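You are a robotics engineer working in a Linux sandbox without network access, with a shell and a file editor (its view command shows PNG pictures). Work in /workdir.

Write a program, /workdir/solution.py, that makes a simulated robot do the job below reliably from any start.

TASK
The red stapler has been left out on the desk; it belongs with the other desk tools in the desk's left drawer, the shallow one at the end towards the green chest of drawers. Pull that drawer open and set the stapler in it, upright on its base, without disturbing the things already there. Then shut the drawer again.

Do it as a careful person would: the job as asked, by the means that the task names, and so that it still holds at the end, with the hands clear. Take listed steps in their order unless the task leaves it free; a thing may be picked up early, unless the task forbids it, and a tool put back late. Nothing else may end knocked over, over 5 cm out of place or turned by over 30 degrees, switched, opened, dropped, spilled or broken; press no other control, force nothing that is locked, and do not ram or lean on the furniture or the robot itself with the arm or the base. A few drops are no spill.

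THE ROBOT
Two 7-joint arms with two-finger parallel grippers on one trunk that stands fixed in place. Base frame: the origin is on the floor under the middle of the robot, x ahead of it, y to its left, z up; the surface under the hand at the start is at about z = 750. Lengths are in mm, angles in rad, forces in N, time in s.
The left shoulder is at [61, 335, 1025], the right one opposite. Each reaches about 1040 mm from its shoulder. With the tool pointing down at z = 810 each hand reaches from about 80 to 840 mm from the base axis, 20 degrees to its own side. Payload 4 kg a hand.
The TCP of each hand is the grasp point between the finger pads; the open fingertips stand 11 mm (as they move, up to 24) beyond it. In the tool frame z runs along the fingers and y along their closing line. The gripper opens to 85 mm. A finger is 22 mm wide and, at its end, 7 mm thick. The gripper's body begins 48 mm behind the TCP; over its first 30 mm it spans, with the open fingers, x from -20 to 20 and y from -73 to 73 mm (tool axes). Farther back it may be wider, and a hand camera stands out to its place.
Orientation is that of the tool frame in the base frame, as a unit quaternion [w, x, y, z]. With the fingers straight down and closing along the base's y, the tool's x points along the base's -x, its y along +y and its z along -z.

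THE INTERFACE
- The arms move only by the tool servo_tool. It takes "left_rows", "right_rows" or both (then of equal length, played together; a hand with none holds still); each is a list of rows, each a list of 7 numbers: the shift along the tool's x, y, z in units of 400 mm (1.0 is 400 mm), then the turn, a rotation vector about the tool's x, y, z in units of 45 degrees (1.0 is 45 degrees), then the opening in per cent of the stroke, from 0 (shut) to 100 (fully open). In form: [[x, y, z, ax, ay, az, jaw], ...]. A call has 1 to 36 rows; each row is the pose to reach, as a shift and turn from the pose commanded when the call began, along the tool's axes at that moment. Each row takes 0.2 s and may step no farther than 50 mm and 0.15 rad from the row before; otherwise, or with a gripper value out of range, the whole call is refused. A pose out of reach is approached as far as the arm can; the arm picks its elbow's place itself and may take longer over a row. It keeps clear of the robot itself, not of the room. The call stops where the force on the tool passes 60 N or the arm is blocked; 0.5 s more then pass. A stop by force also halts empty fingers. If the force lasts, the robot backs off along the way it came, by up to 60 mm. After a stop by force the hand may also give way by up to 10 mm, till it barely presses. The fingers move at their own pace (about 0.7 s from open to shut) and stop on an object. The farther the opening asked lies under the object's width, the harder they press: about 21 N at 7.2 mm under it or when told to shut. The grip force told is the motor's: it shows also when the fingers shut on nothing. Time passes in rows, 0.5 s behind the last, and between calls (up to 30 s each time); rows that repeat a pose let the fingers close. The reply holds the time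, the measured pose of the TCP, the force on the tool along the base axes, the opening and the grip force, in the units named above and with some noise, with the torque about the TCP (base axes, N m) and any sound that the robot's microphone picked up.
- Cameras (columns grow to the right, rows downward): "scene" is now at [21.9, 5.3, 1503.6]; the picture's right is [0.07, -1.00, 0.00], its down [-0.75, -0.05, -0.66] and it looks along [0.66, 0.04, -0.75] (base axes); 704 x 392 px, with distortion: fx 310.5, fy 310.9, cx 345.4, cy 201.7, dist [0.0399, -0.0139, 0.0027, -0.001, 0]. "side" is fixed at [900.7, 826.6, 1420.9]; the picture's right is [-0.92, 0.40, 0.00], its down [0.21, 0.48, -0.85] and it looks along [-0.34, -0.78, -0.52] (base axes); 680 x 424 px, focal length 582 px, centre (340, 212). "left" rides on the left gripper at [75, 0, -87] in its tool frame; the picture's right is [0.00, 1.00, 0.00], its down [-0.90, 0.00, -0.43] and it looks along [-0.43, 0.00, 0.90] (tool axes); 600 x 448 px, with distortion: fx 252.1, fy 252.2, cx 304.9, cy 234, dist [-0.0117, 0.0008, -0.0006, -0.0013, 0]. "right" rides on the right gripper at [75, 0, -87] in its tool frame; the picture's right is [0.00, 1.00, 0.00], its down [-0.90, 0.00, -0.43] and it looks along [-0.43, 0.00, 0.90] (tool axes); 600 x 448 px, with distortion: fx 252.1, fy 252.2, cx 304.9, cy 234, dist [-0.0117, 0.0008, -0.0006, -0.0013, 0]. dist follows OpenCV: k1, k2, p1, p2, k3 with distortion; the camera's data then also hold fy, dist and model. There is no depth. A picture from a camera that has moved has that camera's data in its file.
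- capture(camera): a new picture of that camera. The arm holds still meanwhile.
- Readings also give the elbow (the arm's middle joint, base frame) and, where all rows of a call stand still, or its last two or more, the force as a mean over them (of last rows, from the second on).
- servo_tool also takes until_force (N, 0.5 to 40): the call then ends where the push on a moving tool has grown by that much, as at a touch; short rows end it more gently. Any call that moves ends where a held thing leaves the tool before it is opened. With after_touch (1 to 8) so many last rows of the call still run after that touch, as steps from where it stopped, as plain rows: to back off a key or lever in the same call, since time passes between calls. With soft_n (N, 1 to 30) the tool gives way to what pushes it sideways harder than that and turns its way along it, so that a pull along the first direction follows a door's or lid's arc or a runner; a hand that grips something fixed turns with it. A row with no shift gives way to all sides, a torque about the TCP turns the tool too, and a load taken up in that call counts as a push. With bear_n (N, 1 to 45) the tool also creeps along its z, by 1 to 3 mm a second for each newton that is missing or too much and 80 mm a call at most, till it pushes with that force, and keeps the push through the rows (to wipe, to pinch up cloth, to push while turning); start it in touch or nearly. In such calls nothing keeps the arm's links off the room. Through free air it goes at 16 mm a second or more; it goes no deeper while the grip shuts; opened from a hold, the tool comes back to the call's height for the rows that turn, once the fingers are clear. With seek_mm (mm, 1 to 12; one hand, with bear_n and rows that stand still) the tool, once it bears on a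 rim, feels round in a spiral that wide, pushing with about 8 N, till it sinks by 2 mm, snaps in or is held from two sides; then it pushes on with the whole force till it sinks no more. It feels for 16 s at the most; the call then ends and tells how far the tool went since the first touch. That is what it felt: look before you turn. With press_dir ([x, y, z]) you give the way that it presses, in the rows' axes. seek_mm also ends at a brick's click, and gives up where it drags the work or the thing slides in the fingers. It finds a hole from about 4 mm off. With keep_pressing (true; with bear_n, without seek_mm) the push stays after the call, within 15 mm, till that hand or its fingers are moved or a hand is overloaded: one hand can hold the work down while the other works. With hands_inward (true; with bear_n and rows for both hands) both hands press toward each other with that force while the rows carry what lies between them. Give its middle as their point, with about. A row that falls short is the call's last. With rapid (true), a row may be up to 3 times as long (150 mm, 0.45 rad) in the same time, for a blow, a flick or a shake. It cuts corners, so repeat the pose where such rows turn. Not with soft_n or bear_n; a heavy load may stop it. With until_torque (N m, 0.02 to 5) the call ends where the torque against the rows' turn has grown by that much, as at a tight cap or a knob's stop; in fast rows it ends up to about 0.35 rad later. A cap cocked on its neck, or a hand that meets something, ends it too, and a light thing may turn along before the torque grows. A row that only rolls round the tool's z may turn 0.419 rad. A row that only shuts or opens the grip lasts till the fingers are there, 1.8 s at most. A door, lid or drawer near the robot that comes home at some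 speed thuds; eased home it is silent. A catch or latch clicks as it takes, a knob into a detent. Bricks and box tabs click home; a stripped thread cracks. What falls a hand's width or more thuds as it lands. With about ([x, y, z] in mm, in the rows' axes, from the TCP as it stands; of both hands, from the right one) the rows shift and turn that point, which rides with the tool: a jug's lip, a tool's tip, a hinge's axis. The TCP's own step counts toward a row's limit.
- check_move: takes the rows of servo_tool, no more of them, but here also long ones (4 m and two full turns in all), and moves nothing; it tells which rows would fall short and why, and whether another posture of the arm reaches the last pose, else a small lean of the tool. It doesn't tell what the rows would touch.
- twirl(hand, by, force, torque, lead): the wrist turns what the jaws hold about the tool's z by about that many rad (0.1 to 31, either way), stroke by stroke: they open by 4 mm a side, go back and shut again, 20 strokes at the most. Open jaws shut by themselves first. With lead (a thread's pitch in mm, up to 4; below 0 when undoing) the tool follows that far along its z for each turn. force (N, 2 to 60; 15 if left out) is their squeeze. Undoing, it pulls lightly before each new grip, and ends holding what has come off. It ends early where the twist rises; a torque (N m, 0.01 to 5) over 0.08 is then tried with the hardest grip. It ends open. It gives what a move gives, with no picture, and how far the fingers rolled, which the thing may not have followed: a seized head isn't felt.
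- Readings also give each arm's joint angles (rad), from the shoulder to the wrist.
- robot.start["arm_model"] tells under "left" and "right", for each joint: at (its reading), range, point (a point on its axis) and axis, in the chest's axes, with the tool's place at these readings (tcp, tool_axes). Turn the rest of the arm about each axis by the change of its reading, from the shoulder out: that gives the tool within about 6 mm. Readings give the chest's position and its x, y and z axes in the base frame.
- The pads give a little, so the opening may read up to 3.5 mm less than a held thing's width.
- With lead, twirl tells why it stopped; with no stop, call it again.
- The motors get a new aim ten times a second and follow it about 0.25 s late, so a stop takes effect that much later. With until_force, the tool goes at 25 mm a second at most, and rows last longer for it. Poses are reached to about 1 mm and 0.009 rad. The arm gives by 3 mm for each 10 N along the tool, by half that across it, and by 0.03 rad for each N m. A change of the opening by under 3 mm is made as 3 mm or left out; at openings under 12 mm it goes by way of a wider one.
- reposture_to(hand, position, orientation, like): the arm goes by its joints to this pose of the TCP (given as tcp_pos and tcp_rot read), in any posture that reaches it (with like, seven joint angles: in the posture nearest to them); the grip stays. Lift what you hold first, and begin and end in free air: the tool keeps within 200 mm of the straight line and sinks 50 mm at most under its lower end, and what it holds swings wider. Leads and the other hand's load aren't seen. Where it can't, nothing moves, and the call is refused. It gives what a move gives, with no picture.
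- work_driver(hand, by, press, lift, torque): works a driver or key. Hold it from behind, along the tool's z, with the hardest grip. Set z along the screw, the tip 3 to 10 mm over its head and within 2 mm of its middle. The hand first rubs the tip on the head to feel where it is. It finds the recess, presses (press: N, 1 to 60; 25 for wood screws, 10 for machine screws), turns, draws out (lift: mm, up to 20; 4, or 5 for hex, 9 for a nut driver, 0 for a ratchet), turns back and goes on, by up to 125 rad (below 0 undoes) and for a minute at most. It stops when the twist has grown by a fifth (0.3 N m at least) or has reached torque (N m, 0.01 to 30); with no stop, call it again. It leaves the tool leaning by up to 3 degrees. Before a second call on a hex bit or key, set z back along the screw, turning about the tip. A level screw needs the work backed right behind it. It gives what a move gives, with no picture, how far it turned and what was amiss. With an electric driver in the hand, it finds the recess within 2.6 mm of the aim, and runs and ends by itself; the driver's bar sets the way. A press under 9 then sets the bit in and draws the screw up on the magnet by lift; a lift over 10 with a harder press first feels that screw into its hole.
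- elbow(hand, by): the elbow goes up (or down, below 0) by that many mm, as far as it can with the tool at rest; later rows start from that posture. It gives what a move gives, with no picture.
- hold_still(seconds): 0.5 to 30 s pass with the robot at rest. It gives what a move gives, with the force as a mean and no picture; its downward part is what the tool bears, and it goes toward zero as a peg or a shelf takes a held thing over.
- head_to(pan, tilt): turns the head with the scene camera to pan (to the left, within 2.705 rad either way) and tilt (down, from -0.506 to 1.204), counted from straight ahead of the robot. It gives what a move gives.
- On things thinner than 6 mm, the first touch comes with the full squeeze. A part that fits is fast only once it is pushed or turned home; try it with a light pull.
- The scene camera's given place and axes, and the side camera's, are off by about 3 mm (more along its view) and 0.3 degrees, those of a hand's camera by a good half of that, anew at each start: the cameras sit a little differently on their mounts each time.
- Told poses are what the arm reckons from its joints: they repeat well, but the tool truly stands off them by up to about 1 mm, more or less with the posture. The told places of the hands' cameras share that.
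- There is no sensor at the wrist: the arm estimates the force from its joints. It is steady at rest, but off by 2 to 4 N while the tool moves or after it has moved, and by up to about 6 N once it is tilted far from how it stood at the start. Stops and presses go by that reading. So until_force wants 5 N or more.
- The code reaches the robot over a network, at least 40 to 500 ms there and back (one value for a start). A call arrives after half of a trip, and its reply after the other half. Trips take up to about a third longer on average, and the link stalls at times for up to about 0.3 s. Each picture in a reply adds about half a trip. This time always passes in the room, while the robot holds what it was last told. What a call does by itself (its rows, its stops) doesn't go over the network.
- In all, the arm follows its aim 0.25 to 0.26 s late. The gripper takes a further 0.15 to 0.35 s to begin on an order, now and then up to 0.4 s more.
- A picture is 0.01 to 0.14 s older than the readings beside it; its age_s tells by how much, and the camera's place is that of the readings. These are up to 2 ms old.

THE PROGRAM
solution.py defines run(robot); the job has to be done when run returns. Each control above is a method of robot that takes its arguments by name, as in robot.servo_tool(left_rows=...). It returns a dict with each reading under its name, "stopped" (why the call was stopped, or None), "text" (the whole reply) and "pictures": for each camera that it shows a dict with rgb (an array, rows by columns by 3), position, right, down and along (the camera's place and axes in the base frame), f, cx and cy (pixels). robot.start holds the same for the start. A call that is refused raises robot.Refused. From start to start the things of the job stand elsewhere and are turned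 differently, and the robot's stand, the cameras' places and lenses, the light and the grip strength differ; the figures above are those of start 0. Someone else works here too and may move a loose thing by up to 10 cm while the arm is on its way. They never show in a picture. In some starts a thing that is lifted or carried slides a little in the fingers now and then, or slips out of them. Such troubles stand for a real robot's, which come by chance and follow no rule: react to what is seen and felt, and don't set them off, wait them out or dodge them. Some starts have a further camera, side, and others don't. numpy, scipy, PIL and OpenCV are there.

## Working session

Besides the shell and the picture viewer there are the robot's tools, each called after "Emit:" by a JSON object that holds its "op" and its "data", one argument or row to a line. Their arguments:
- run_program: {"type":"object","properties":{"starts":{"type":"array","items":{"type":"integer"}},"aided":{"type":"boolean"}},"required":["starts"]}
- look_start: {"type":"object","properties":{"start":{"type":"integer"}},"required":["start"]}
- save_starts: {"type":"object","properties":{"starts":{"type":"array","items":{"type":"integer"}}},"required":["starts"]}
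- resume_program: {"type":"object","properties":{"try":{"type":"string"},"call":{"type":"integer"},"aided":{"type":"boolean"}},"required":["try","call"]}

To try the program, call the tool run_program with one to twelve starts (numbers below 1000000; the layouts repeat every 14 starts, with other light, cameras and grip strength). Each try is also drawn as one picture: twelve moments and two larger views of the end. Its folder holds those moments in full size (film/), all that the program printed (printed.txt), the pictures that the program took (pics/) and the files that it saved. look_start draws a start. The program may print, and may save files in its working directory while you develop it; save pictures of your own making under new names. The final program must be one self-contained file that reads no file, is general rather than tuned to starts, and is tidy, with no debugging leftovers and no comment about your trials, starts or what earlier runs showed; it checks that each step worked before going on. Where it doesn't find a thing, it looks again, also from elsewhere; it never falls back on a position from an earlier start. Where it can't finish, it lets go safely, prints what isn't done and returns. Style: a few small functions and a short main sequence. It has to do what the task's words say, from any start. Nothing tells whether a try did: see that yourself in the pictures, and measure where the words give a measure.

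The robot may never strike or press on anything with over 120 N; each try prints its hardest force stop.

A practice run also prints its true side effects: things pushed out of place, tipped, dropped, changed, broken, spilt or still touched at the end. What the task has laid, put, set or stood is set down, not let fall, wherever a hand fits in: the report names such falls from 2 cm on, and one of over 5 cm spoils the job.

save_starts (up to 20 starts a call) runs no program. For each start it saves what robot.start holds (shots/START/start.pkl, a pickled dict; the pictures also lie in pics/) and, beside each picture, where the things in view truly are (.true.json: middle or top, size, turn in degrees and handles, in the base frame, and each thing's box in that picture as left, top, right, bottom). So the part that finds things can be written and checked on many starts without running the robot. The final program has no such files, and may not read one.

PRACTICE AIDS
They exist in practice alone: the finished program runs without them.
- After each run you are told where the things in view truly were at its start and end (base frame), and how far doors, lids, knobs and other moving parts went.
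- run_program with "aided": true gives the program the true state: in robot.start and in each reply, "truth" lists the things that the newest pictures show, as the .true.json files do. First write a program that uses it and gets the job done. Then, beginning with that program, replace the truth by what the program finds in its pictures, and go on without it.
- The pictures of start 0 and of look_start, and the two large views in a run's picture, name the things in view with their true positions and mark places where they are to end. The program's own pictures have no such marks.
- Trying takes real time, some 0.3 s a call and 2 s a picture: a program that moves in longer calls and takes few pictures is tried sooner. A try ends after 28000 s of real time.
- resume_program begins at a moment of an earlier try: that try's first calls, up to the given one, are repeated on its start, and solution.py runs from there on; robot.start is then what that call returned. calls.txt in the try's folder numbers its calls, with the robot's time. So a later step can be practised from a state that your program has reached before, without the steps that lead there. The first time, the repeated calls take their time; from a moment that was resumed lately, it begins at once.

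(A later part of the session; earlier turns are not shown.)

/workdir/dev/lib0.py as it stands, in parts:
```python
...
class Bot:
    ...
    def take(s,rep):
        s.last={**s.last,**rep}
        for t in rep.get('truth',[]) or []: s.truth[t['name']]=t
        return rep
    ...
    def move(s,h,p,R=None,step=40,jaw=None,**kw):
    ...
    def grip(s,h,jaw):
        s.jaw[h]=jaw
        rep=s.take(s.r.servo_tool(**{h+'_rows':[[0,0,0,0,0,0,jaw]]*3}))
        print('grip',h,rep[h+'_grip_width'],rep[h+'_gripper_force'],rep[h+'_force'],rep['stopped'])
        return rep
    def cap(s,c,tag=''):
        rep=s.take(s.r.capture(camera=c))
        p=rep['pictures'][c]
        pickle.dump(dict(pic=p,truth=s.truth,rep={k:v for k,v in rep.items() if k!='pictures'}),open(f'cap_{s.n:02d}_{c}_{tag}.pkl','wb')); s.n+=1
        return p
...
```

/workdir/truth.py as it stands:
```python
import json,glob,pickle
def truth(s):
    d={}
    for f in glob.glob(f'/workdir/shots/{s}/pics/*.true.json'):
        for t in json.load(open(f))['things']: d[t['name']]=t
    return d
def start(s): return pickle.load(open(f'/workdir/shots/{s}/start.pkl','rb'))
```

```bash
cd /workdir/runs/003_start0; ls . pics film; grep -E "^(move|grip)" printed.txt; cat calls.txt | cut -c1-200
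```

```text
.:
calls.txt
cap_00_left_far.pkl
cap_01_left_mid.pkl
cap_02_left_near.pkl
cap_03_side_.pkl
cap_04_left_at.pkl
cap_05_left_grip.pkl
cap_06_side_.pkl
cap_07_side_.pkl
cap_08_scene_.pkl
cap_09_right_drawer.pkl
cap_10_right_drawer.pkl
cap_11_scene_drawer.pkl
film
film.png
pics
printed.txt
solution.py

film:
00_0s.png
01_6s.png
02_6s.png
03_12s.png
04_12s.png
05_18s.png
06_18s.png
07_18s.png
08_18s.png
09_22s.png
10_22s.png
11_22s.png

pics:
000_left.json
000_left.png
000_right.json
000_right.png
000_scene.json
000_scene.png
000_side.json
000_side.png
002_left.json
002_left.png
004_left.json
004_left.png
007_left.json
007_left.png
008_side.json
008_side.png
010_left.json
010_left.png
013_left.json
013_left.png
014_side.json
014_side.png
019_side.json
019_side.png
020_scene.json
020_scene.png
022_right.json
022_right.png
024_right.json
024_right.png
026_scene.json
026_scene.png
move left [597. 121. 855.] err [-1.  -0.8 -0.2] 0.003 stop None F [-1.4, -1.1, 0.3] w 85.3 q [-0.276, 0.775, -0.787, 1.836, 0.864, 0.326, 2.932] t 2.2 []
move left [632.  86. 705.] err [1.9 0.9 1.4] 0.002 stop None F [-1.9, -2.2, -0.2] w 85.3 q [0.241, 1.271, 0.161, 1.955, 0.627, -1.288, 3.058] t 4.8 []
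move left [689.  29. 675.] err [-0.8  1.2 -0.3] 0.004 stop None F [-1.0, -2.8, 0.8] w 85.3 q [0.457, 1.496, 0.344, 1.665, 0.417, -1.449, 2.824] t 6.1 []
move left [738. -20. 655.] err [-0.5 -1.3 -0.9] 0.001 stop None F [-1.1, -0.9, 0.6] w 85.3 q [0.532, 1.567, 0.384, 1.408, 0.347, -1.264, 2.707] t 9.8 []
grip left 35.3 20.4 [-6.3, 1.8, 2.5] None
move left [660.  58. 655.] err [ 3.2 -4.1 -1.3] 0.004 stop None F [2.8, -6.3, 1.1] w 35.3 q [0.518, 1.588, 0.456, 1.709, 0.34, -1.597, 2.754] t 14.1 []
move left [582. 136. 655.] err [-1.1  0.2 -1. ] 0.004 stop None F [2.3, -5.1, -1.7] w 35.3 q [0.429, 1.677, 0.522, 1.95, 0.415, -1.95, 2.84] t 16.3 []
move left [505. 213. 655.] err [ 34.2 -34.8  -0.6] 0.007 stop None F [0.3, -6.6, -0.5] w 35.3 q [0.253, 1.698, 0.468, 2.035, 0.613, -2.051, 3.067] t 17.8 []
move right [632.  86. 955.] err [ -59.  -227.5   15.5] 0.411 stop None F [-0.1, 0.4, 0.5] w 85.3 q [0.913, 1.279, 1.995, 1.262, -1.396, 2.051, -3.06] t 20.5 []
move right [696.  22. 885.] err [-122.1 -163.7   84.7] 0.411 stop None F [0.3, -0.1, 0.8] w 85.3 q [0.911, 1.279, 1.991, 1.264, -1.398, 2.049, -3.06] t 21.4 []
move right [ 483. -190.  985.] err [ 74.1  39.  -13.1] 0.346 stop None F [1.6, 0.8, 0.1] w 85.3 q [0.941, 1.278, 2.014, 1.347, -1.363, 2.046, -3.058] t 22.2 []
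1 2.2 s servo_tool
2 2.3 s capture
3 4.8 s servo_tool
4 4.9 s capture
5 6.1 s servo_tool
6 6.2 s capture
7 6.2 s capture
8 9.8 s servo_tool
9 9.9 s capture
10 11.7 s servo_tool
11 11.8 s capture
12 11.9 s capture
13 14.1 s servo_tool
14 16.3 s servo_tool
15 17.8 s servo_tool
16 17.9 s capture
17 18.0 s capture
18 20.5 s servo_tool
19 20.5 s capture
20 21.4 s servo_tool
21 21.4 s capture
22 22.2 s servo_tool
23 22.3 s capture
```

View /workdir/runs/003_start0/film.png

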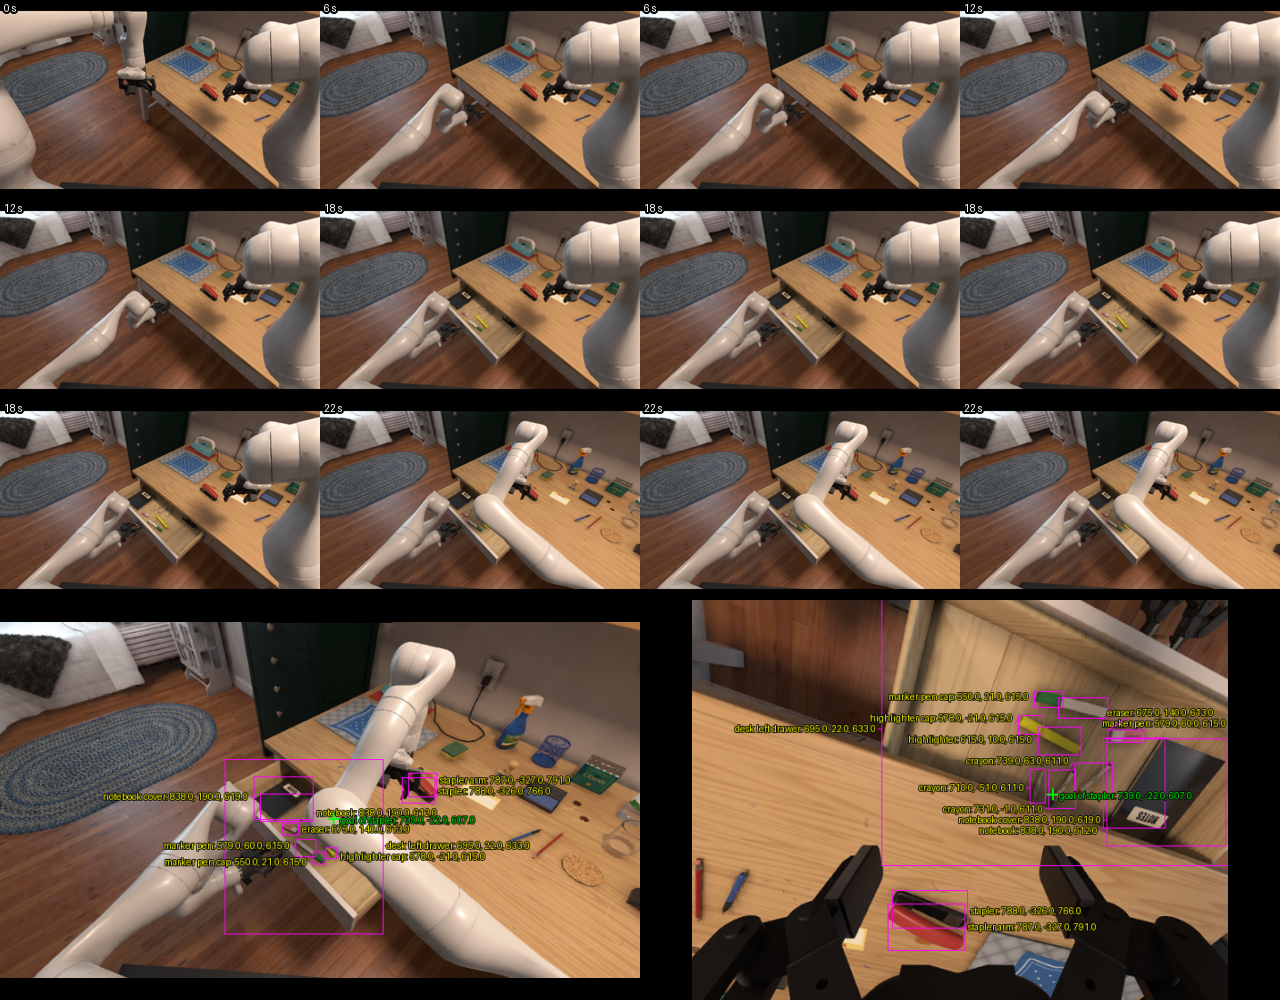

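```bash
cd /workdir/runs/003_start0/pics; python3 -c "
import cv2,numpy as np
f=lambda n: cv2.resize(cv2.imread(n+'.png'),(600,448)) if 'scene' in n or 'side' in n else cv2.imread(n+'.png')
cv2.imwrite('/workdir/pics/a.png',np.vstack([np.hstack([f('002_left'),f('004_left'),f('007_left')]),np.hstack([f('013_left'),f('019_side'),f('024_right')])]))
"
```

```text
(no output)
```

View /workdir/pics/a.png

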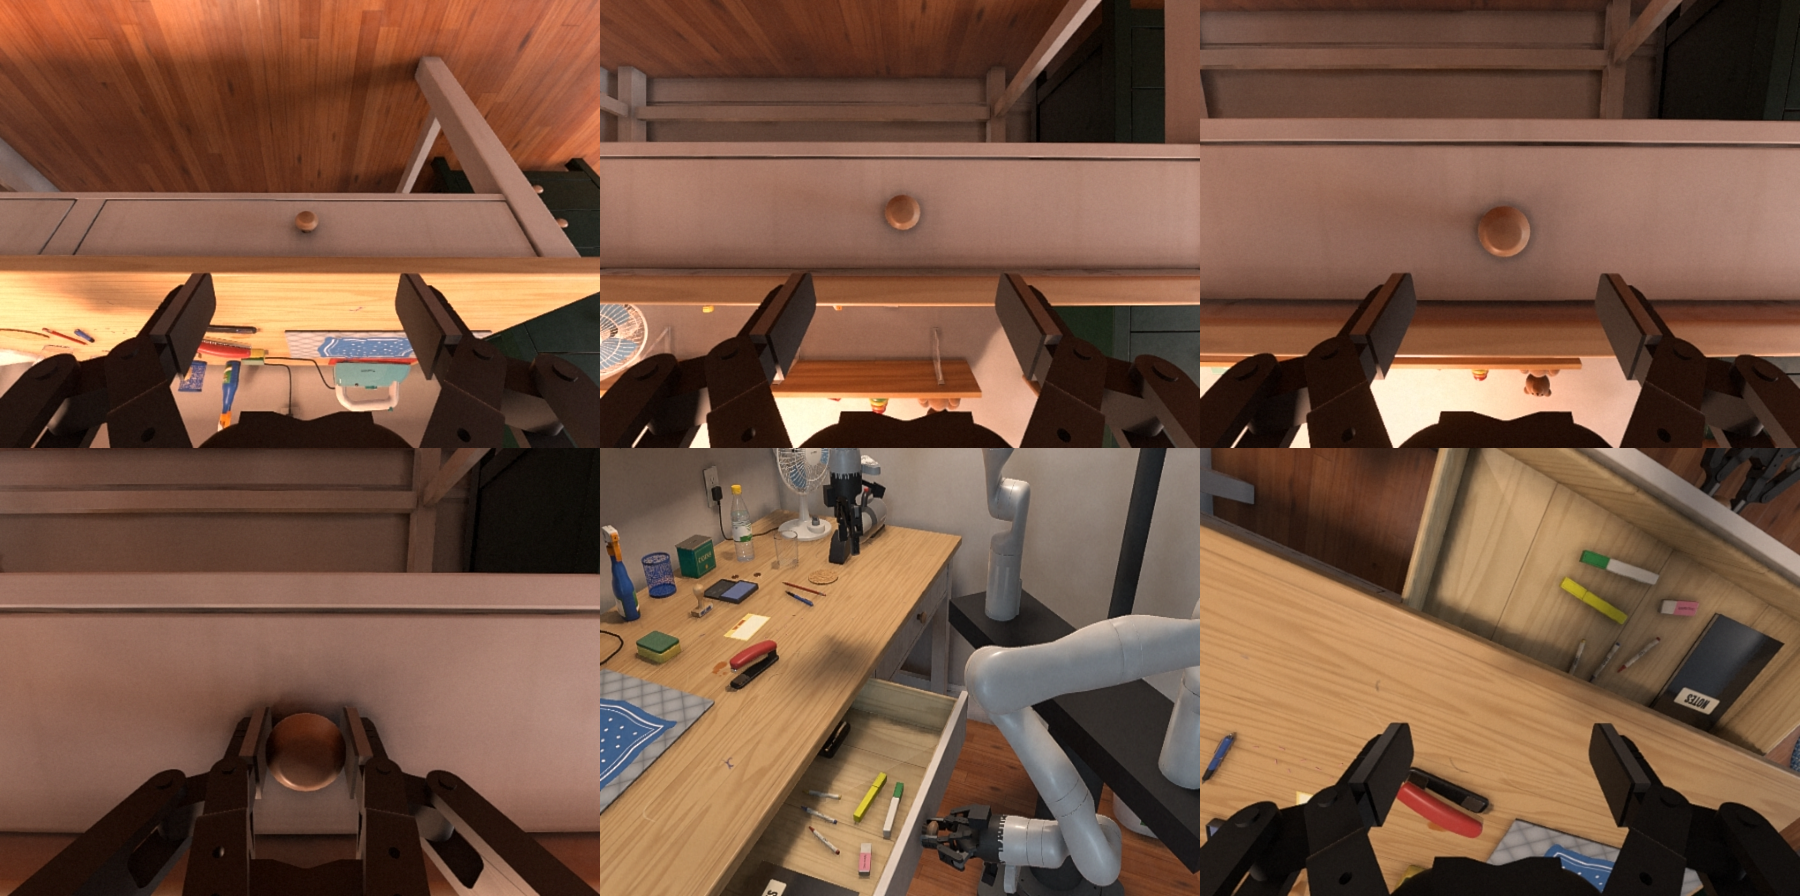

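```bash
cd /workdir; cat > dev/cam.py <<'E'
import numpy as np, cv2, pickle, glob
UP=np.array([0,0,1.])
def K(p): return np.array([[p['f'],0,p['cx']],[0,p.get('fy',p['f']),p['cy']],[0,0,1.]]), np.array(p.get('dist',np.zeros(5)),float)
def axes(p): return np.array([p['right'],p['down'],p['along']],float)
def project(p,X):
    X=np.asarray(X,float); c=(X.reshape(-1,3)-p['position'])@axes(p).T
    uv,_=cv2.projectPoints(c,np.zeros(3),np.zeros(3),*K(p)); return uv.reshape(X.shape[:-1]+(2,))
def rays(p,uv):
    uv=np.asarray(uv,float); n=cv2.undistortPoints(uv.reshape(-1,1,2),*K(p)).reshape(-1,2)
    d=np.c_[n,np.ones(len(n))]@axes(p); return (d/np.linalg.norm(d,axis=1)[:,None]).reshape(uv.shape[:-1]+(3,))
def onz(p,uv,z):
    d=rays(p,uv); return p['position']+d*((z-p['position'][2])/d[...,2])[...,None]
def load(run,i): return pickle.load(open(glob.glob(f'/workdir/runs/{run}/cap_{i:02d}_*.pkl')[0],'rb'))
E
cd dev; python3 -c "
from cam import *
k=np.array([738,-20,655.]); out=np.array([-1,1,0])/2**.5
ps=[load('003_start0',i)['pic'] for i in (0,1,2,5)]
# strong horizontal edges in each picture at column 360 -> lines in the (in,z) plane
for p in ps:
    g=cv2.cvtColor(p['rgb'],cv2.COLOR_RGB2GRAY).astype(float)[:,325:375].mean(1) if p is not ps[3] else cv2.cvtColor(p['rgb'],cv2.COLOR_RGB2GRAY).astype(float)[:,90:130].mean(1)
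    d=np.gradient(g); o=p['position']-k
    print('cam',round(-o@out,1),round(p['position'][2],1))
    for v in range(2,420):
        if abs(d[v])>4 and abs(d[v])>=abs(d[v-1]) and abs(d[v])>abs(d[v+1]):
            r=rays(p,[350. if p is not ps[3] else 110,v]); s=r[2]/(-r@out)
            print('  v',v,round(d[v]),'z at in=-20,0,20,40:',[round(p['position'][2]+s*(i+o@out),1) for i in (-20,0,20,40)])
    print(project(p,k))
"

```

```text
cam -308.8 892.4
  v 192 38 z at in=-20,0,20,40: [np.float64(614.9), np.float64(595.7), np.float64(576.5), np.float64(557.3)]
  v 199 -33 z at in=-20,0,20,40: [np.float64(629.6), np.float64(611.4), np.float64(593.2), np.float64(575.0)]
  v 257 -4 z at in=-20,0,20,40: [np.float64(731.2), np.float64(720.0), np.float64(708.8), np.float64(697.7)]
  v 273 35 z at in=-20,0,20,40: [np.float64(754.1), np.float64(744.5), np.float64(735.0), np.float64(725.4)]
  v 279 -4 z at in=-20,0,20,40: [np.float64(762.3), np.float64(753.2), np.float64(744.2), np.float64(735.2)]
  v 283 7 z at in=-20,0,20,40: [np.float64(767.6), np.float64(758.9), np.float64(750.3), np.float64(741.6)]
  v 289 -7 z at in=-20,0,20,40: [np.float64(775.3), np.float64(767.2), np.float64(759.1), np.float64(751.0)]
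  v 292 4 z at in=-20,0,20,40: [np.float64(779.1), np.float64(771.3), np.float64(763.4), np.float64(755.6)]
  v 306 5 z at in=-20,0,20,40: [np.float64(796.2), np.float64(789.5), np.float64(782.9), np.float64(776.2)]
  v 318 -4 z at in=-20,0,20,40: [np.float64(810.0), np.float64(804.3), np.float64(798.6), np.float64(792.9)]
  v 330 -63 z at in=-20,0,20,40: [np.float64(823.1), np.float64(818.3), np.float64(813.5), np.float64(808.7)]
  v 332 61 z at in=-20,0,20,40: [np.float64(825.2), np.float64(820.6), np.float64(815.9), np.float64(811.3)]
  v 337 -23 z at in=-20,0,20,40: [np.float64(830.5), np.float64(826.2), np.float64(821.9), np.float64(817.6)]
  v 340 -14 z at in=-20,0,20,40: [np.float64(833.5), np.float64(829.5), np.float64(825.4), np.float64(821.3)]
  v 355 6 z at in=-20,0,20,40: [np.float64(848.4), np.float64(845.4), np.float64(842.3), np.float64(839.3)]
  v 359 -19 z at in=-20,0,20,40: [np.float64(852.2), np.float64(849.4), np.float64(846.6), np.float64(843.9)]
  v 363 27 z at in=-20,0,20,40: [np.float64(856.0), np.float64(853.4), np.float64(850.9), np.float64(848.4)]
  v 369 -4 z at in=-20,0,20,40: [np.float64(861.5), np.float64(859.3), np.float64(857.2), np.float64(855.1)]
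  v 371 5 z at in=-20,0,20,40: [np.float64(863.3), np.float64(861.3), np.float64(859.3), np.float64(857.2)]
  v 383 -5 z at in=-20,0,20,40: [np.float64(873.9), np.float64(872.6), np.float64(871.3), np.float64(870.0)]
  v 389 9 z at in=-20,0,20,40: [np.float64(879.0), np.float64(878.1), np.float64(877.1), np.float64(876.2)]
  v 404 10 z at in=-20,0,20,40: [np.float64(891.3), np.float64(891.2), np.float64(891.2), np.float64(891.1)]
  v 411 -57 z at in=-20,0,20,40: [np.float64(896.8), np.float64(897.1), np.float64(897.4), np.float64(897.7)]
[305.58648439 220.16685414]
cam -259.6 675.1
  v 78 7 z at in=-20,0,20,40: [np.float64(528.8), np.float64(516.6), np.float64(504.4), np.float64(492.2)]
  v 121 -12 z at in=-20,0,20,40: [np.float64(569.7), np.float64(560.9), np.float64(552.1), np.float64(543.3)]
  v 142 27 z at in=-20,0,20,40: [np.float64(589.6), np.float64(582.5), np.float64(575.4), np.float64(568.2)]
  v 154 11 z at in=-20,0,20,40: [np.float64(601.0), np.float64(594.9), np.float64(588.7), np.float64(582.5)]
  v 156 -42 z at in=-20,0,20,40: [np.float64(602.9), np.float64(596.9), np.float64(590.9), np.float64(584.9)]
  v 159 28 z at in=-20,0,20,40: [np.float64(605.8), np.float64(600.0), np.float64(594.2), np.float64(588.4)]
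  v 265 -8 z at in=-20,0,20,40: [np.float64(706.5), np.float64(709.2), np.float64(711.8), np.float64(714.4)]
  v 278 5 z at in=-20,0,20,40: [np.float64(718.9), np.float64(722.6), np.float64(726.3), np.float64(729.9)]
  v 280 5 z at in=-20,0,20,40: [np.float64(720.9), np.float64(724.7), np.float64(728.5), np.float64(732.3)]
  v 303 32 z at in=-20,0,20,40: [np.float64(742.9), np.float64(748.5), np.float64(754.2), np.float64(759.8)]
  v 306 -42 z at in=-20,0,20,40: [np.float64(745.7), np.float64(751.6), np.float64(757.5), np.float64(763.4)]
  v 356 -8 z at in=-20,0,20,40: [np.float64(793.9), np.float64(803.8), np.float64(813.8), np.float64(823.7)]
  v 364 4 z at in=-20,0,20,40: [np.float64(801.7), np.float64(812.2), np.float64(822.8), np.float64(833.4)]
  v 384 -4 z at in=-20,0,20,40: [np.float64(821.1), np.float64(833.3), np.float64(845.5), np.float64(857.7)]
  v 392 37 z at in=-20,0,20,40: [np.float64(828.9), np.float64(841.7), np.float64(854.6), np.float64(867.4)]
  v 398 -9 z at in=-20,0,20,40: [np.float64(834.8), np.float64(848.1), np.float64(861.4), np.float64(874.7)]
  v 403 5 z at in=-20,0,20,40: [np.float64(839.7), np.float64(853.4), np.float64(867.1), np.float64(880.9)]
  v 406 5 z at in=-20,0,20,40: [np.float64(842.6), np.float64(856.6), np.float64(870.6), np.float64(884.5)]
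  v 411 -52 z at in=-20,0,20,40: [np.float64(847.5), np.float64(861.9), np.float64(876.3), np.float64(890.7)]
  v 415 -6 z at in=-20,0,20,40: [np.float64(851.4), np.float64(866.1), np.float64(880.9), np.float64(895.6)]
[303.28279939 212.50143794]
cam -174.5 624.9
  v 11 5 z at in=-20,0,20,40: [np.float64(530.7), np.float64(518.5), np.float64(506.3), np.float64(494.1)]
  v 49 7 z at in=-20,0,20,40: [np.float64(549.3), np.float64(539.5), np.float64(529.7), np.float64(519.9)]
  v 69 -14 z at in=-20,0,20,40: [np.float64(559.4), np.float64(550.9), np.float64(542.4), np.float64(534.0)]
  v 76 5 z at in=-20,0,20,40: [np.float64(563.0), np.float64(555.0), np.float64(547.0), np.float64(539.0)]
  v 119 20 z at in=-20,0,20,40: [np.float64(585.7), np.float64(580.7), np.float64(575.6), np.float64(570.5)]
  v 138 6 z at in=-20,0,20,40: [np.float64(596.2), np.float64(592.5), np.float64(588.8), np.float64(585.0)]
  v 141 -47 z at in=-20,0,20,40: [np.float64(597.9), np.float64(594.4), np.float64(590.9), np.float64(587.4)]
  v 146 29 z at in=-20,0,20,40: [np.float64(600.7), np.float64(597.5), np.float64(594.4), np.float64(591.2)]
  v 300 -20 z at in=-20,0,20,40: [np.float64(697.1), np.float64(706.5), np.float64(715.8), np.float64(725.2)]
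  v 306 5 z at in=-20,0,20,40: [np.float64(701.4), np.float64(711.3), np.float64(721.2), np.float64(731.1)]
  v 328 6 z at in=-20,0,20,40: [np.float64(717.2), np.float64(729.2), np.float64(741.1), np.float64(753.1)]
  v 355 23 z at in=-20,0,20,40: [np.float64(737.5), np.float64(752.1), np.float64(766.7), np.float64(781.3)]
  v 358 -38 z at in=-20,0,20,40: [np.float64(739.9), np.float64(754.7), np.float64(769.6), np.float64(784.5)]
  v 364 32 z at in=-20,0,20,40: [np.float64(744.5), np.float64(760.0), np.float64(775.5), np.float64(791.0)]
  v 372 6 z at in=-20,0,20,40: [np.float64(750.8), np.float64(767.1), np.float64(783.4), np.float64(799.7)]
  v 376 -12 z at in=-20,0,20,40: [np.float64(754.0), np.float64(770.7), np.float64(787.4), np.float64(804.1)]
  v 395 15 z at in=-20,0,20,40: [np.float64(769.5), np.float64(788.2), np.float64(806.9), np.float64(825.6)]
  v 411 -61 z at in=-20,0,20,40: [np.float64(782.9), np.float64(803.3), np.float64(823.8), np.float64(844.2)]
[305.62512789 231.51675118]
cam -105.1 603.7
  v 2 5 z at in=-20,0,20,40: [np.float64(549.7), np.float64(537.0), np.float64(524.3), np.float64(511.5)]
  v 36 -11 z at in=-20,0,20,40: [np.float64(558.7), np.float64(548.1), np.float64(537.5), np.float64(526.9)]
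  v 42 15 z at in=-20,0,20,40: [np.float64(560.3), np.float64(550.1), np.float64(539.9), np.float64(529.7)]
  v 60 -9 z at in=-20,0,20,40: [np.float64(565.3), np.float64(556.2), np.float64(547.2), np.float64(538.2)]
  v 64 -14 z at in=-20,0,20,40: [np.float64(566.4), np.float64(557.6), np.float64(548.8), np.float64(540.1)]
  v 72 5 z at in=-20,0,20,40: [np.float64(568.6), np.float64(560.4), np.float64(552.1), np.float64(543.9)]
  v 124 8 z at in=-20,0,20,40: [np.float64(583.8), np.float64(579.1), np.float64(574.4), np.float64(569.7)]
  v 126 8 z at in=-20,0,20,40: [np.float64(584.4), np.float64(579.8), np.float64(575.3), np.float64(570.7)]
  v 156 13 z at in=-20,0,20,40: [np.float64(593.6), np.float64(591.2), np.float64(588.8), np.float64(586.5)]
  v 159 -39 z at in=-20,0,20,40: [np.float64(594.5), np.float64(592.4), np.float64(590.2), np.float64(588.1)]
  v 165 15 z at in=-20,0,20,40: [np.float64(596.4), np.float64(594.7), np.float64(593.0), np.float64(591.3)]
  v 169 11 z at in=-20,0,20,40: [np.float64(597.7), np.float64(596.3), np.float64(594.9), np.float64(593.5)]
[307.16368838 303.83441124]
```

```bash
cd /workdir; cat > dev/kin.py <<'E'
import numpy as np
from scipy.spatial.transform import Rotation as Rot
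UP=np.array([0,0,1.])
def frame(z,y):
    z=np.array(z,float);z/=np.linalg.norm(z); y=np.array(y,float); y=y-z*(y@z); y/=np.linalg.norm(y)
    return np.c_[np.cross(y,z),y,z]
class Chain:
    def __init__(s,start,h):
        m=start['arm_model'][h]; o=np.array(start['chest position']); A=np.array(start['chest axes']).T
        s.at=np.array(m['at']); s.lo,s.hi=np.array(m['range']).T
        s.pt=o+np.array(m['point'])@A.T; s.ax=np.array(m['axis'])@A.T
        s.tcp=o+A@m['tcp']; s.R=A@np.array(m['tool_axes']).T
    def fk(s,q):
        Rs=Rot.from_rotvec(s.ax*(q-s.at)[:,None]).as_matrix()
        R,t=np.eye(3),np.zeros(3); P=[];A=[]
        for Ri,p,a in zip(Rs,s.pt,s.ax):
            P.append(R@p+t);A.append(R@a)
            t=t+R@(p-Ri@p); R=R@Ri
        return R@s.tcp+t,R@s.R,np.array(P),np.array(A)
    def ik(s,p,R,q,n=40,pull=0.0):
        q=np.array(q,float)
        for i in range(n):
            t,Rq,P,A=s.fk(q)
            e=np.r_[(p-t)/300,Rot.from_matrix(R@Rq.T).as_rotvec()]
            if np.abs(e).max()<2e-3 and (pull==0 or i>n//2): return q
            J=np.r_[np.cross(A,t-P).T/300,A.T]
            Ji=J.T@np.linalg.inv(J@J.T+2e-3*np.eye(6))
            dq=Ji@e
            if pull and i<n//2:
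                u=(2*q-s.lo-s.hi)/(s.hi-s.lo)
                dq-=pull*(np.eye(7)-Ji@J)@u**7
            q=np.clip(q+dq/max(1,np.abs(dq).max()/.4),s.lo,s.hi)
        return None
    def margin(s,q): return min((q-s.lo).min(),(s.hi-q).min())
E
cd dev; cat > st1.py <<'E'
import sys; sys.path.insert(0,'..')
from kin import *; from truth import *
np.set_printoptions(precision=2,suppress=True,linewidth=200)
st=start(0); C=Chain(st,'left')
print(C.fk(np.array([0.532, 1.567, 0.384, 1.408, 0.347, -1.264, 2.707]))[:2])
for h in ('left','right'):
    c=Chain(st,h); print(h,c.fk(np.array([0,0.5,0,1.5,0,1.14,0])))
rng=np.random.default_rng(0)
for s in (0,1,10,12):
    d=truth(s)['desk left drawer']; k=np.array(d['handles'][0]); out=np.array(d['axis']); out/=np.linalg.norm(out); left=np.cross(out,UP)
    for tilt,sg in ((15,-1),(25,1),(40,1),(48,1)):
        a=np.radians(tilt); R=frame(-out*np.cos(a)-UP*np.sin(a),left*sg)
        res=[]
        for t in range(30):
            q=C.ik(k,R,np.array([0.3,1,0,1.5,0,0,0])+rng.uniform(-1,1,7)*[1,.3,1.2,.3,2.5,1,3],pull=.3)
            if q is None or C.fk(q)[2][3][2]<900: continue
            qs=[q]
            for x in range(30,340,30):
                q=C.ik(k+out*x,R,q)
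                if q is None: break
                qs.append(q)
            else: res.append((min(map(C.margin,qs)),qs[0],qs[-1]))
        res.sort(key=lambda r:-r[0])
        print(s,tilt,sg,len(res))
        for r in res[:2]: print('    ',round(r[0],2),r[1],r[2],C.fk(r[2])[2][3].round(),C.fk(r[2])[2][5].round())
E
python3 st1.py
```

```text
(array([737.34, -21.79, 653.94]), array([[-0.18,  0.71,  0.68],
       [ 0.18,  0.71, -0.68],
       [-0.97, -0.  , -0.26]]))
left (array([548.21, 328.49, 953.81]), array([[ 1.,  0.,  0.],
       [ 0., -1., -0.],
       [ 0.,  0., -1.]]), array([[  60.1 ,  329.9 ,  896.4 ],
       [  60.06,  335.31, 1024.8 ],
       [ 161.  ,  341.62, 1209.38],
       [ 261.79,  335.24, 1394.03],
       [ 451.32,  328.83, 1307.34],
       [ 547.64,  328.74, 1263.31],
       [ 547.97,  328.51, 1095.81]]), array([[ 0.  ,  0.  , -1.  ],
       [-0.  ,  1.  ,  0.  ],
       [ 0.48, -0.  ,  0.88],
       [-0.  ,  1.  , -0.  ],
       [ 0.91,  0.  , -0.42],
       [-0.  ,  1.  , -0.  ],
       [ 0.  , -0.  , -1.  ]]))
right (array([ 548.15, -328.68,  953.76]), array([[ 1., -0.,  0.],
       [ 0., -1.,  0.],
       [ 0., -0., -1.]]), array([[  60.1 , -330.1 ,  896.4 ],
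       [  60.1 , -335.46, 1024.8 ],
       [ 160.94, -341.89, 1209.47],
       [ 261.81, -335.49, 1394.07],
       [ 451.29, -329.12, 1307.37],
       [ 547.56, -328.91, 1263.26],
       [ 547.9 , -328.71, 1095.76]]), array([[ 0.  ,  0.  ,  1.  ],
       [-0.  ,  1.  ,  0.  ],
       [-0.48,  0.  , -0.88],
       [-0.  ,  1.  ,  0.  ],
       [-0.91, -0.  ,  0.42],
       [-0.  ,  1.  ,  0.  ],
       [-0.  , -0.  ,  1.  ]]))
0 15 -1 15
     0.46 [-0.16  1.74 -0.77  1.38  0.77 -0.7   0.56] [-0.79  1.72 -0.37  2.07  1.21 -1.05  0.75] [348. 631. 966.] [293. 425. 735.]
     0.46 [-0.12  1.7  -0.68  1.38  0.76 -0.76  0.47] [-0.71  1.68 -0.29  2.07  1.19 -1.16  0.7 ] [374. 606. 979.] [293. 425. 735.]
0 25 1 15
     0.37 [-0.19  1.7  -0.9   1.42  0.41 -0.48 -2.21] [-0.92  1.71 -0.6   2.16  0.85 -0.72 -2.07] [308. 666. 971.] [306. 412. 786.]
     0.37 [-0.17  1.66 -0.84  1.42  0.45 -0.51 -2.32] [-0.86  1.66 -0.54  2.17  0.9  -0.79 -2.16] [330. 651. 988.] [306. 412. 786.]
0 40 1 29
     0.3 [-0.22  1.78 -1.29  1.37 -0.75 -0.53 -0.87] [-1.04  1.87 -1.07  2.23 -0.36 -0.71 -0.89] [258. 681. 904.] [337. 381. 854.]
     0.3 [-0.16  1.63 -1.06  1.37 -0.64 -0.39 -1.22] [-0.96  1.74 -0.95  2.23 -0.16 -0.65 -1.2 ] [292. 674. 957.] [337. 381. 854.]
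0 48 1 29
     0.3 [-0.15  1.69 -1.25  1.29 -1.08 -0.59 -0.68] [-0.91  1.76 -1.11  2.23 -0.55 -0.8  -0.93] [308. 663. 953.] [358. 360. 885.]
     0.3 [-0.03  1.47 -0.84  1.29 -1.13 -0.29 -1.01] [-0.82  1.6  -0.95  2.23 -0.35 -0.69 -1.24] [ 340.  644. 1018.] [358. 360. 885.]
1 15 -1 17
     0.53 [ 0.18  1.66 -0.42  1.    0.73 -0.69  0.03] [-0.27  1.59 -0.19  1.95  0.91 -1.37  0.44] [ 465.  445. 1019.] [364. 354. 735.]
     0.51 [ 0.27  1.63 -0.23  1.    0.65 -0.76 -0.11] [-0.11  1.57 -0.03  1.95  0.84 -1.53  0.31] [ 478.  380. 1027.] [364. 354. 735.]
1 25 1 22
     0.5 [ 0.16  1.59 -0.51  1.03 -2.45  0.42  0.11] [-0.27  1.47 -0.26  2.03 -2.36  1.15  0.48] [ 462.  447. 1069.] [377. 341. 786.]
     0.5 [ 0.17  1.58 -0.48  1.03 -2.45  0.43  0.08] [-0.25  1.46 -0.24  2.03 -2.36  1.17  0.46] [ 464.  438. 1072.] [377. 341. 786.]
1 40 1 30
     0.49 [ 0.2   1.51 -0.56  0.93 -0.84 -0.   -1.54] [-0.66  1.67 -0.98  2.04 -0.17 -0.64 -1.42] [387. 593. 990.] [408. 310. 854.]
     0.49 [ 0.2   1.51 -0.56  0.93 -0.64 -0.   -1.73] [-0.62  1.6  -0.91  2.04 -0.07 -0.62 -1.59] [ 399.  579. 1016.] [408. 310. 854.]
1 48 1 27
     0.52 [ 0.15  1.61 -0.96  0.79 -1.88 -0.4  -0.17] [-0.57  1.55 -0.99  2.01 -0.47 -0.63 -1.32] [ 410.  563. 1037.] [429. 289. 885.]
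     0.52 [ 0.15  1.61 -0.98  0.79 -1.85 -0.41 -0.18] [-0.57  1.55 -0.99  2.01 -0.47 -0.63 -1.32] [ 410.  563. 1037.] [429. 289. 885.]
10 15 -1 19
     0.56 [-0.07  1.63 -0.48  1.29  0.86 -0.81  0.16] [-0.6   1.59 -0.15  1.97  1.23 -1.27  0.45] [ 404.  573. 1019.] [328. 460. 735.]
     0.56 [-0.03  1.6  -0.4   1.29  0.83 -0.85  0.1 ] [-0.54  1.58 -0.08  1.97  1.2  -1.35  0.42] [ 419.  550. 1022.] [328. 460. 735.]
10 25 1 14
     0.48 [-0.25  1.71 -0.93  1.32  0.55 -0.35 -2.31] [-1.01  1.69 -0.69  2.05  0.95 -0.51 -2.18] [277. 687. 978.] [341. 447. 786.]
     0.47 [-0.26  1.73 -0.96  1.32  0.51 -0.34 -2.23] [-1.04  1.72 -0.73  2.05  0.9  -0.47 -2.1 ] [264. 693. 965.] [341. 447. 786.]
10 40 1 30
     0.42 [-0.17  1.57 -0.93  1.27 -0.7  -0.22 -1.24] [-1.    1.67 -0.95  2.12 -0.23 -0.46 -1.16] [281. 686. 987.] [372. 416. 854.]
     0.41 [-0.15  1.55 -0.89  1.27 -0.62 -0.2  -1.36] [-0.98  1.65 -0.93  2.12 -0.16 -0.45 -1.25] [288. 683. 997.] [372. 416. 854.]
10 48 1 27
     0.42 [-0.18  1.67 -1.22  1.19 -1.29 -0.51 -0.46] [-0.96  1.69 -1.1   2.11 -0.69 -0.63 -0.79] [294. 677. 981.] [393. 395. 885.]
     0.42 [-0.04  1.44 -0.71  1.19 -1.64 -0.15 -0.55] [-0.89  1.56 -0.97  2.11 -0.5  -0.52 -1.07] [ 318.  662. 1033.] [393. 395. 885.]
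12 15 -1 16
     0.31 [ 0.76  1.57  0.44  1.66 -0.58 -1.1  -0.43] [ 1.22  1.77 -0.06  2.22 -1.18 -1.69 -0.76] [207. -56. 944.] [107. 157. 735.]
     0.31 [ 0.8   1.59  0.5   1.66 -0.6  -1.07 -0.48] [ 1.28  1.76 -0.01  2.22 -1.19 -1.61 -0.79] [184. -64. 945.] [107. 157. 735.]
12 25 1 15
     0.19 [ 0.56  1.4   0.2   1.7   2.7   1.   -0.18] [ 0.97  1.67 -0.19  2.34  2.17  1.8  -0.6 ] [303. -11. 984.] [125. 157. 786.]
     0.19 [ 0.65  1.42  0.33  1.7   2.7   0.95 -0.31] [ 1.1   1.65 -0.09  2.34  2.14  1.65 -0.69] [257. -41. 992.] [125. 157. 786.]
12 40 1 27
     0.09 [ 0.14  1.3  -0.36  1.65  2.58  0.81  0.54] [ 0.48  1.59 -0.54  2.44  2.43  1.88 -0.07] [ 436.  142. 1018.] [169. 157. 854.]
     0.09 [ 0.18  1.28 -0.29  1.65  2.59  0.78  0.47] [ 0.52  1.57 -0.49  2.44  2.41  1.83 -0.12] [ 427.  124. 1030.] [169. 157. 854.]
12 48 1 29
     0.08 [-0.09  1.39 -0.76  1.58 -0.8  -0.86 -2.04] [ 0.2   1.64 -0.81  2.45 -0.68 -1.87 -2.83] [ 474.  255. 1002.] [199. 157. 885.]
     0.08 [-0.04  1.34 -0.66  1.58 -0.81 -0.79 -2.12] [ 0.25  1.58 -0.75  2.45 -0.69 -1.81 -2.9 ] [ 470.  235. 1024.] [199. 157. 885.]
```

```bash
cd /workdir/dev; python3 -c "
from cam import *
import sys; sys.path.insert(0,'..')
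from truth import *
p=start(0)['pictures']['side']
a=cv2.resize(p['rgb'][0:170,370:520,::-1],None,fx=4,fy=4,interpolation=cv2.INTER_CUBIC)
c=project(p,start(0)['pictures']['left']['position']); cv2.circle(a,(int((c[0]-370)*4),int(c[1]*4)),3,(0,255,0),-1)
print('mm/px',np.linalg.norm(p['position']-start(0)['pictures']['left']['position'])/p['f']/4)
p=load('003_start0',6)['pic']; b=cv2.resize(p['rgb'][160:330,120:330,::-1],None,fx=4,fy=4,interpolation=cv2.INTER_CUBIC)
cv2.imwrite('../pics/a.png',np.hstack([a,b]))
p=start(12)['pictures']['scene']
print(onz(p,[[165,338],[490,378],[250,265],[520,318]],740))
"

```

```text
mm/px 0.3990991370614454
[[ -86.12506204  462.62056576  740.        ]
 [   2.18379173 -342.05359222  740.        ]
 [ 130.0957127   325.42287711  740.        ]
 [ 153.76842205 -426.00481908  740.        ]]
```

View /workdir/pics/a.png

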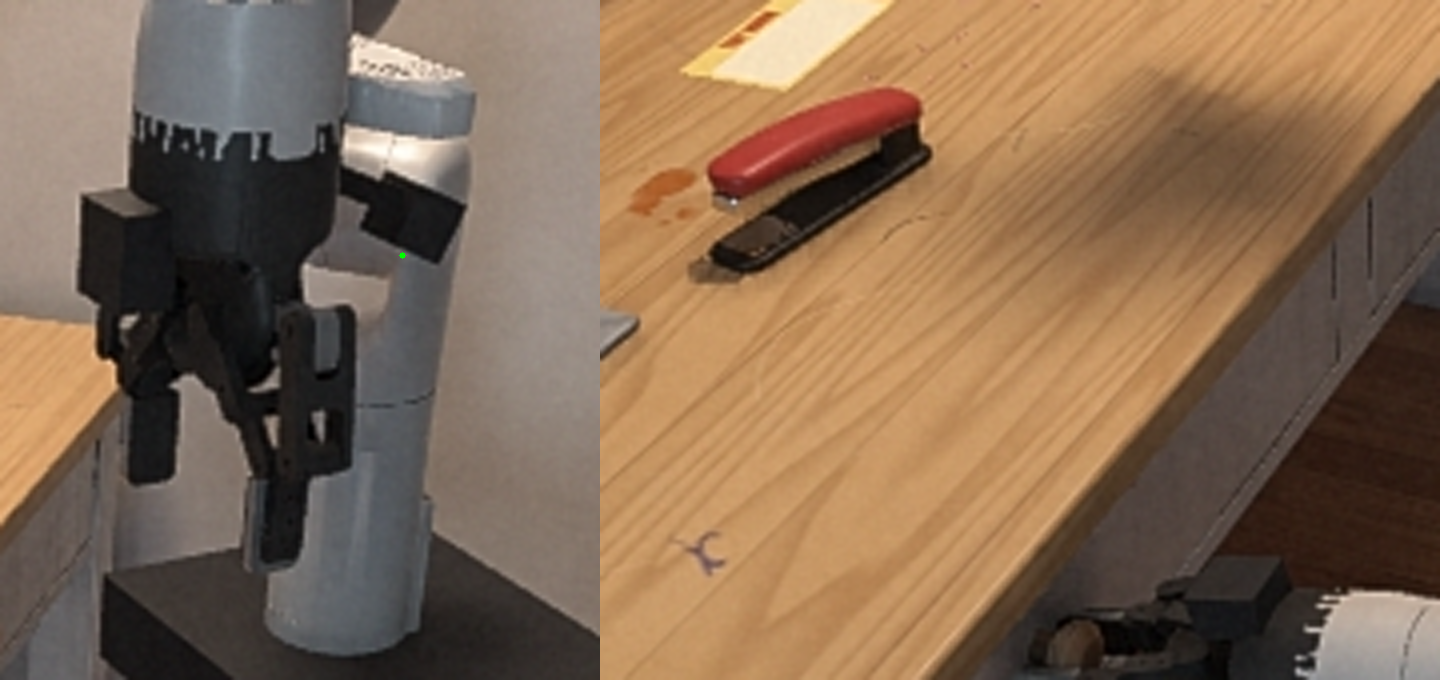

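```bash
cd /workdir; cat > dev/ex2.py <<'E'
def run(robot):
    b=Bot(robot); C={h:Chain(robot.start,h) for h in ('left','right')}
    def rep(h,p,R,seed=None):
        sh=C[h].pt[1]; w=p-R[:,2]*310-sh
        q=C[h].ik(p,R,[-np.arctan2(w[1],w[0])*(1 if h=='left' else -1),.7,0,1.4,0,1.0*-R[2,2]**3-.5*(1+R[2,2]),0],pull=.3)
        x,y,z,w=Rot.from_matrix(R).as_quat()
        try: r=b.take(robot.reposture_to(hand=h,position=list(map(float,p)),orientation=[float(v) for v in (w,x,y,z)],like=list(map(float,q))))
        except robot.Refused as e: print('REFUSED',h,p,e); return
        print('rep',h,p.round(),q.round(2),r[h+'_joint angles'],r['t'],r['stopped'])
    D=frame(-UP,[0,-1,0])
    rep('left',np.array([400,470,1050.]),D); rep('right',np.array([400,-470,1050.]),D)
    for pan in (-.6,0,.6):
        b.take(robot.head_to(pan=pan,tilt=.8)); b.cap('scene','ov')
    d=b.truth['desk left drawer']; k=np.array(d['handles'][0]); out=np.array(d['axis']); out/=np.linalg.norm(out); left=np.cross(out,UP)
    def pitched(a): a=np.radians(a); return frame(-out*np.cos(a)-UP*np.sin(a),-left)
    rep('left',k+out*180+UP*60,pitched(12)); b.cap('left','far')
    b.move('left',k+out*70+UP*15,pitched(10),jaw=75); b.cap('left','near')
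    b.move('left',k+out*7,pitched(10),step=15,until_force=10)
    b.grip('left',0); b.cap('left','grip')
    b.move('left',k+out*70,pitched(10),step=12)
    b.move('left',k+out*310,pitched(45),step=12)
    b.cap('left','open')
    b.take(robot.head_to(pan=0,tilt=1.0)); b.cap('scene','drawer')
    s=np.array(b.truth['stapler']['centre']); s[2]=1020; 
    v=s-C['right'].pt[1]; v[2]=0; v/=np.linalg.norm(v); a=np.radians(40)
    rep('right',s-v*60,frame(v*np.sin(a)-UP*np.cos(a),np.cross(v,UP))); b.cap('right','stapler')
    rep('right',k+out*150+UP*230-left*100,pitched(65)); b.cap('right','drawer')
    print('OPEN',b.truth['desk left drawer'])
    for n,t in b.truth.items():
        if 'centre' in t and 'size' in t and t['centre'][2]<700:
            c=np.array(t['centre'])-(k+out*300); print('IN',n,round(-c@out),round(c@left),t['size'],t['yaw'])
E
cat dev/lib0.py dev/kin.py dev/ex2.py > solution.py
```

```text
(no output)
```

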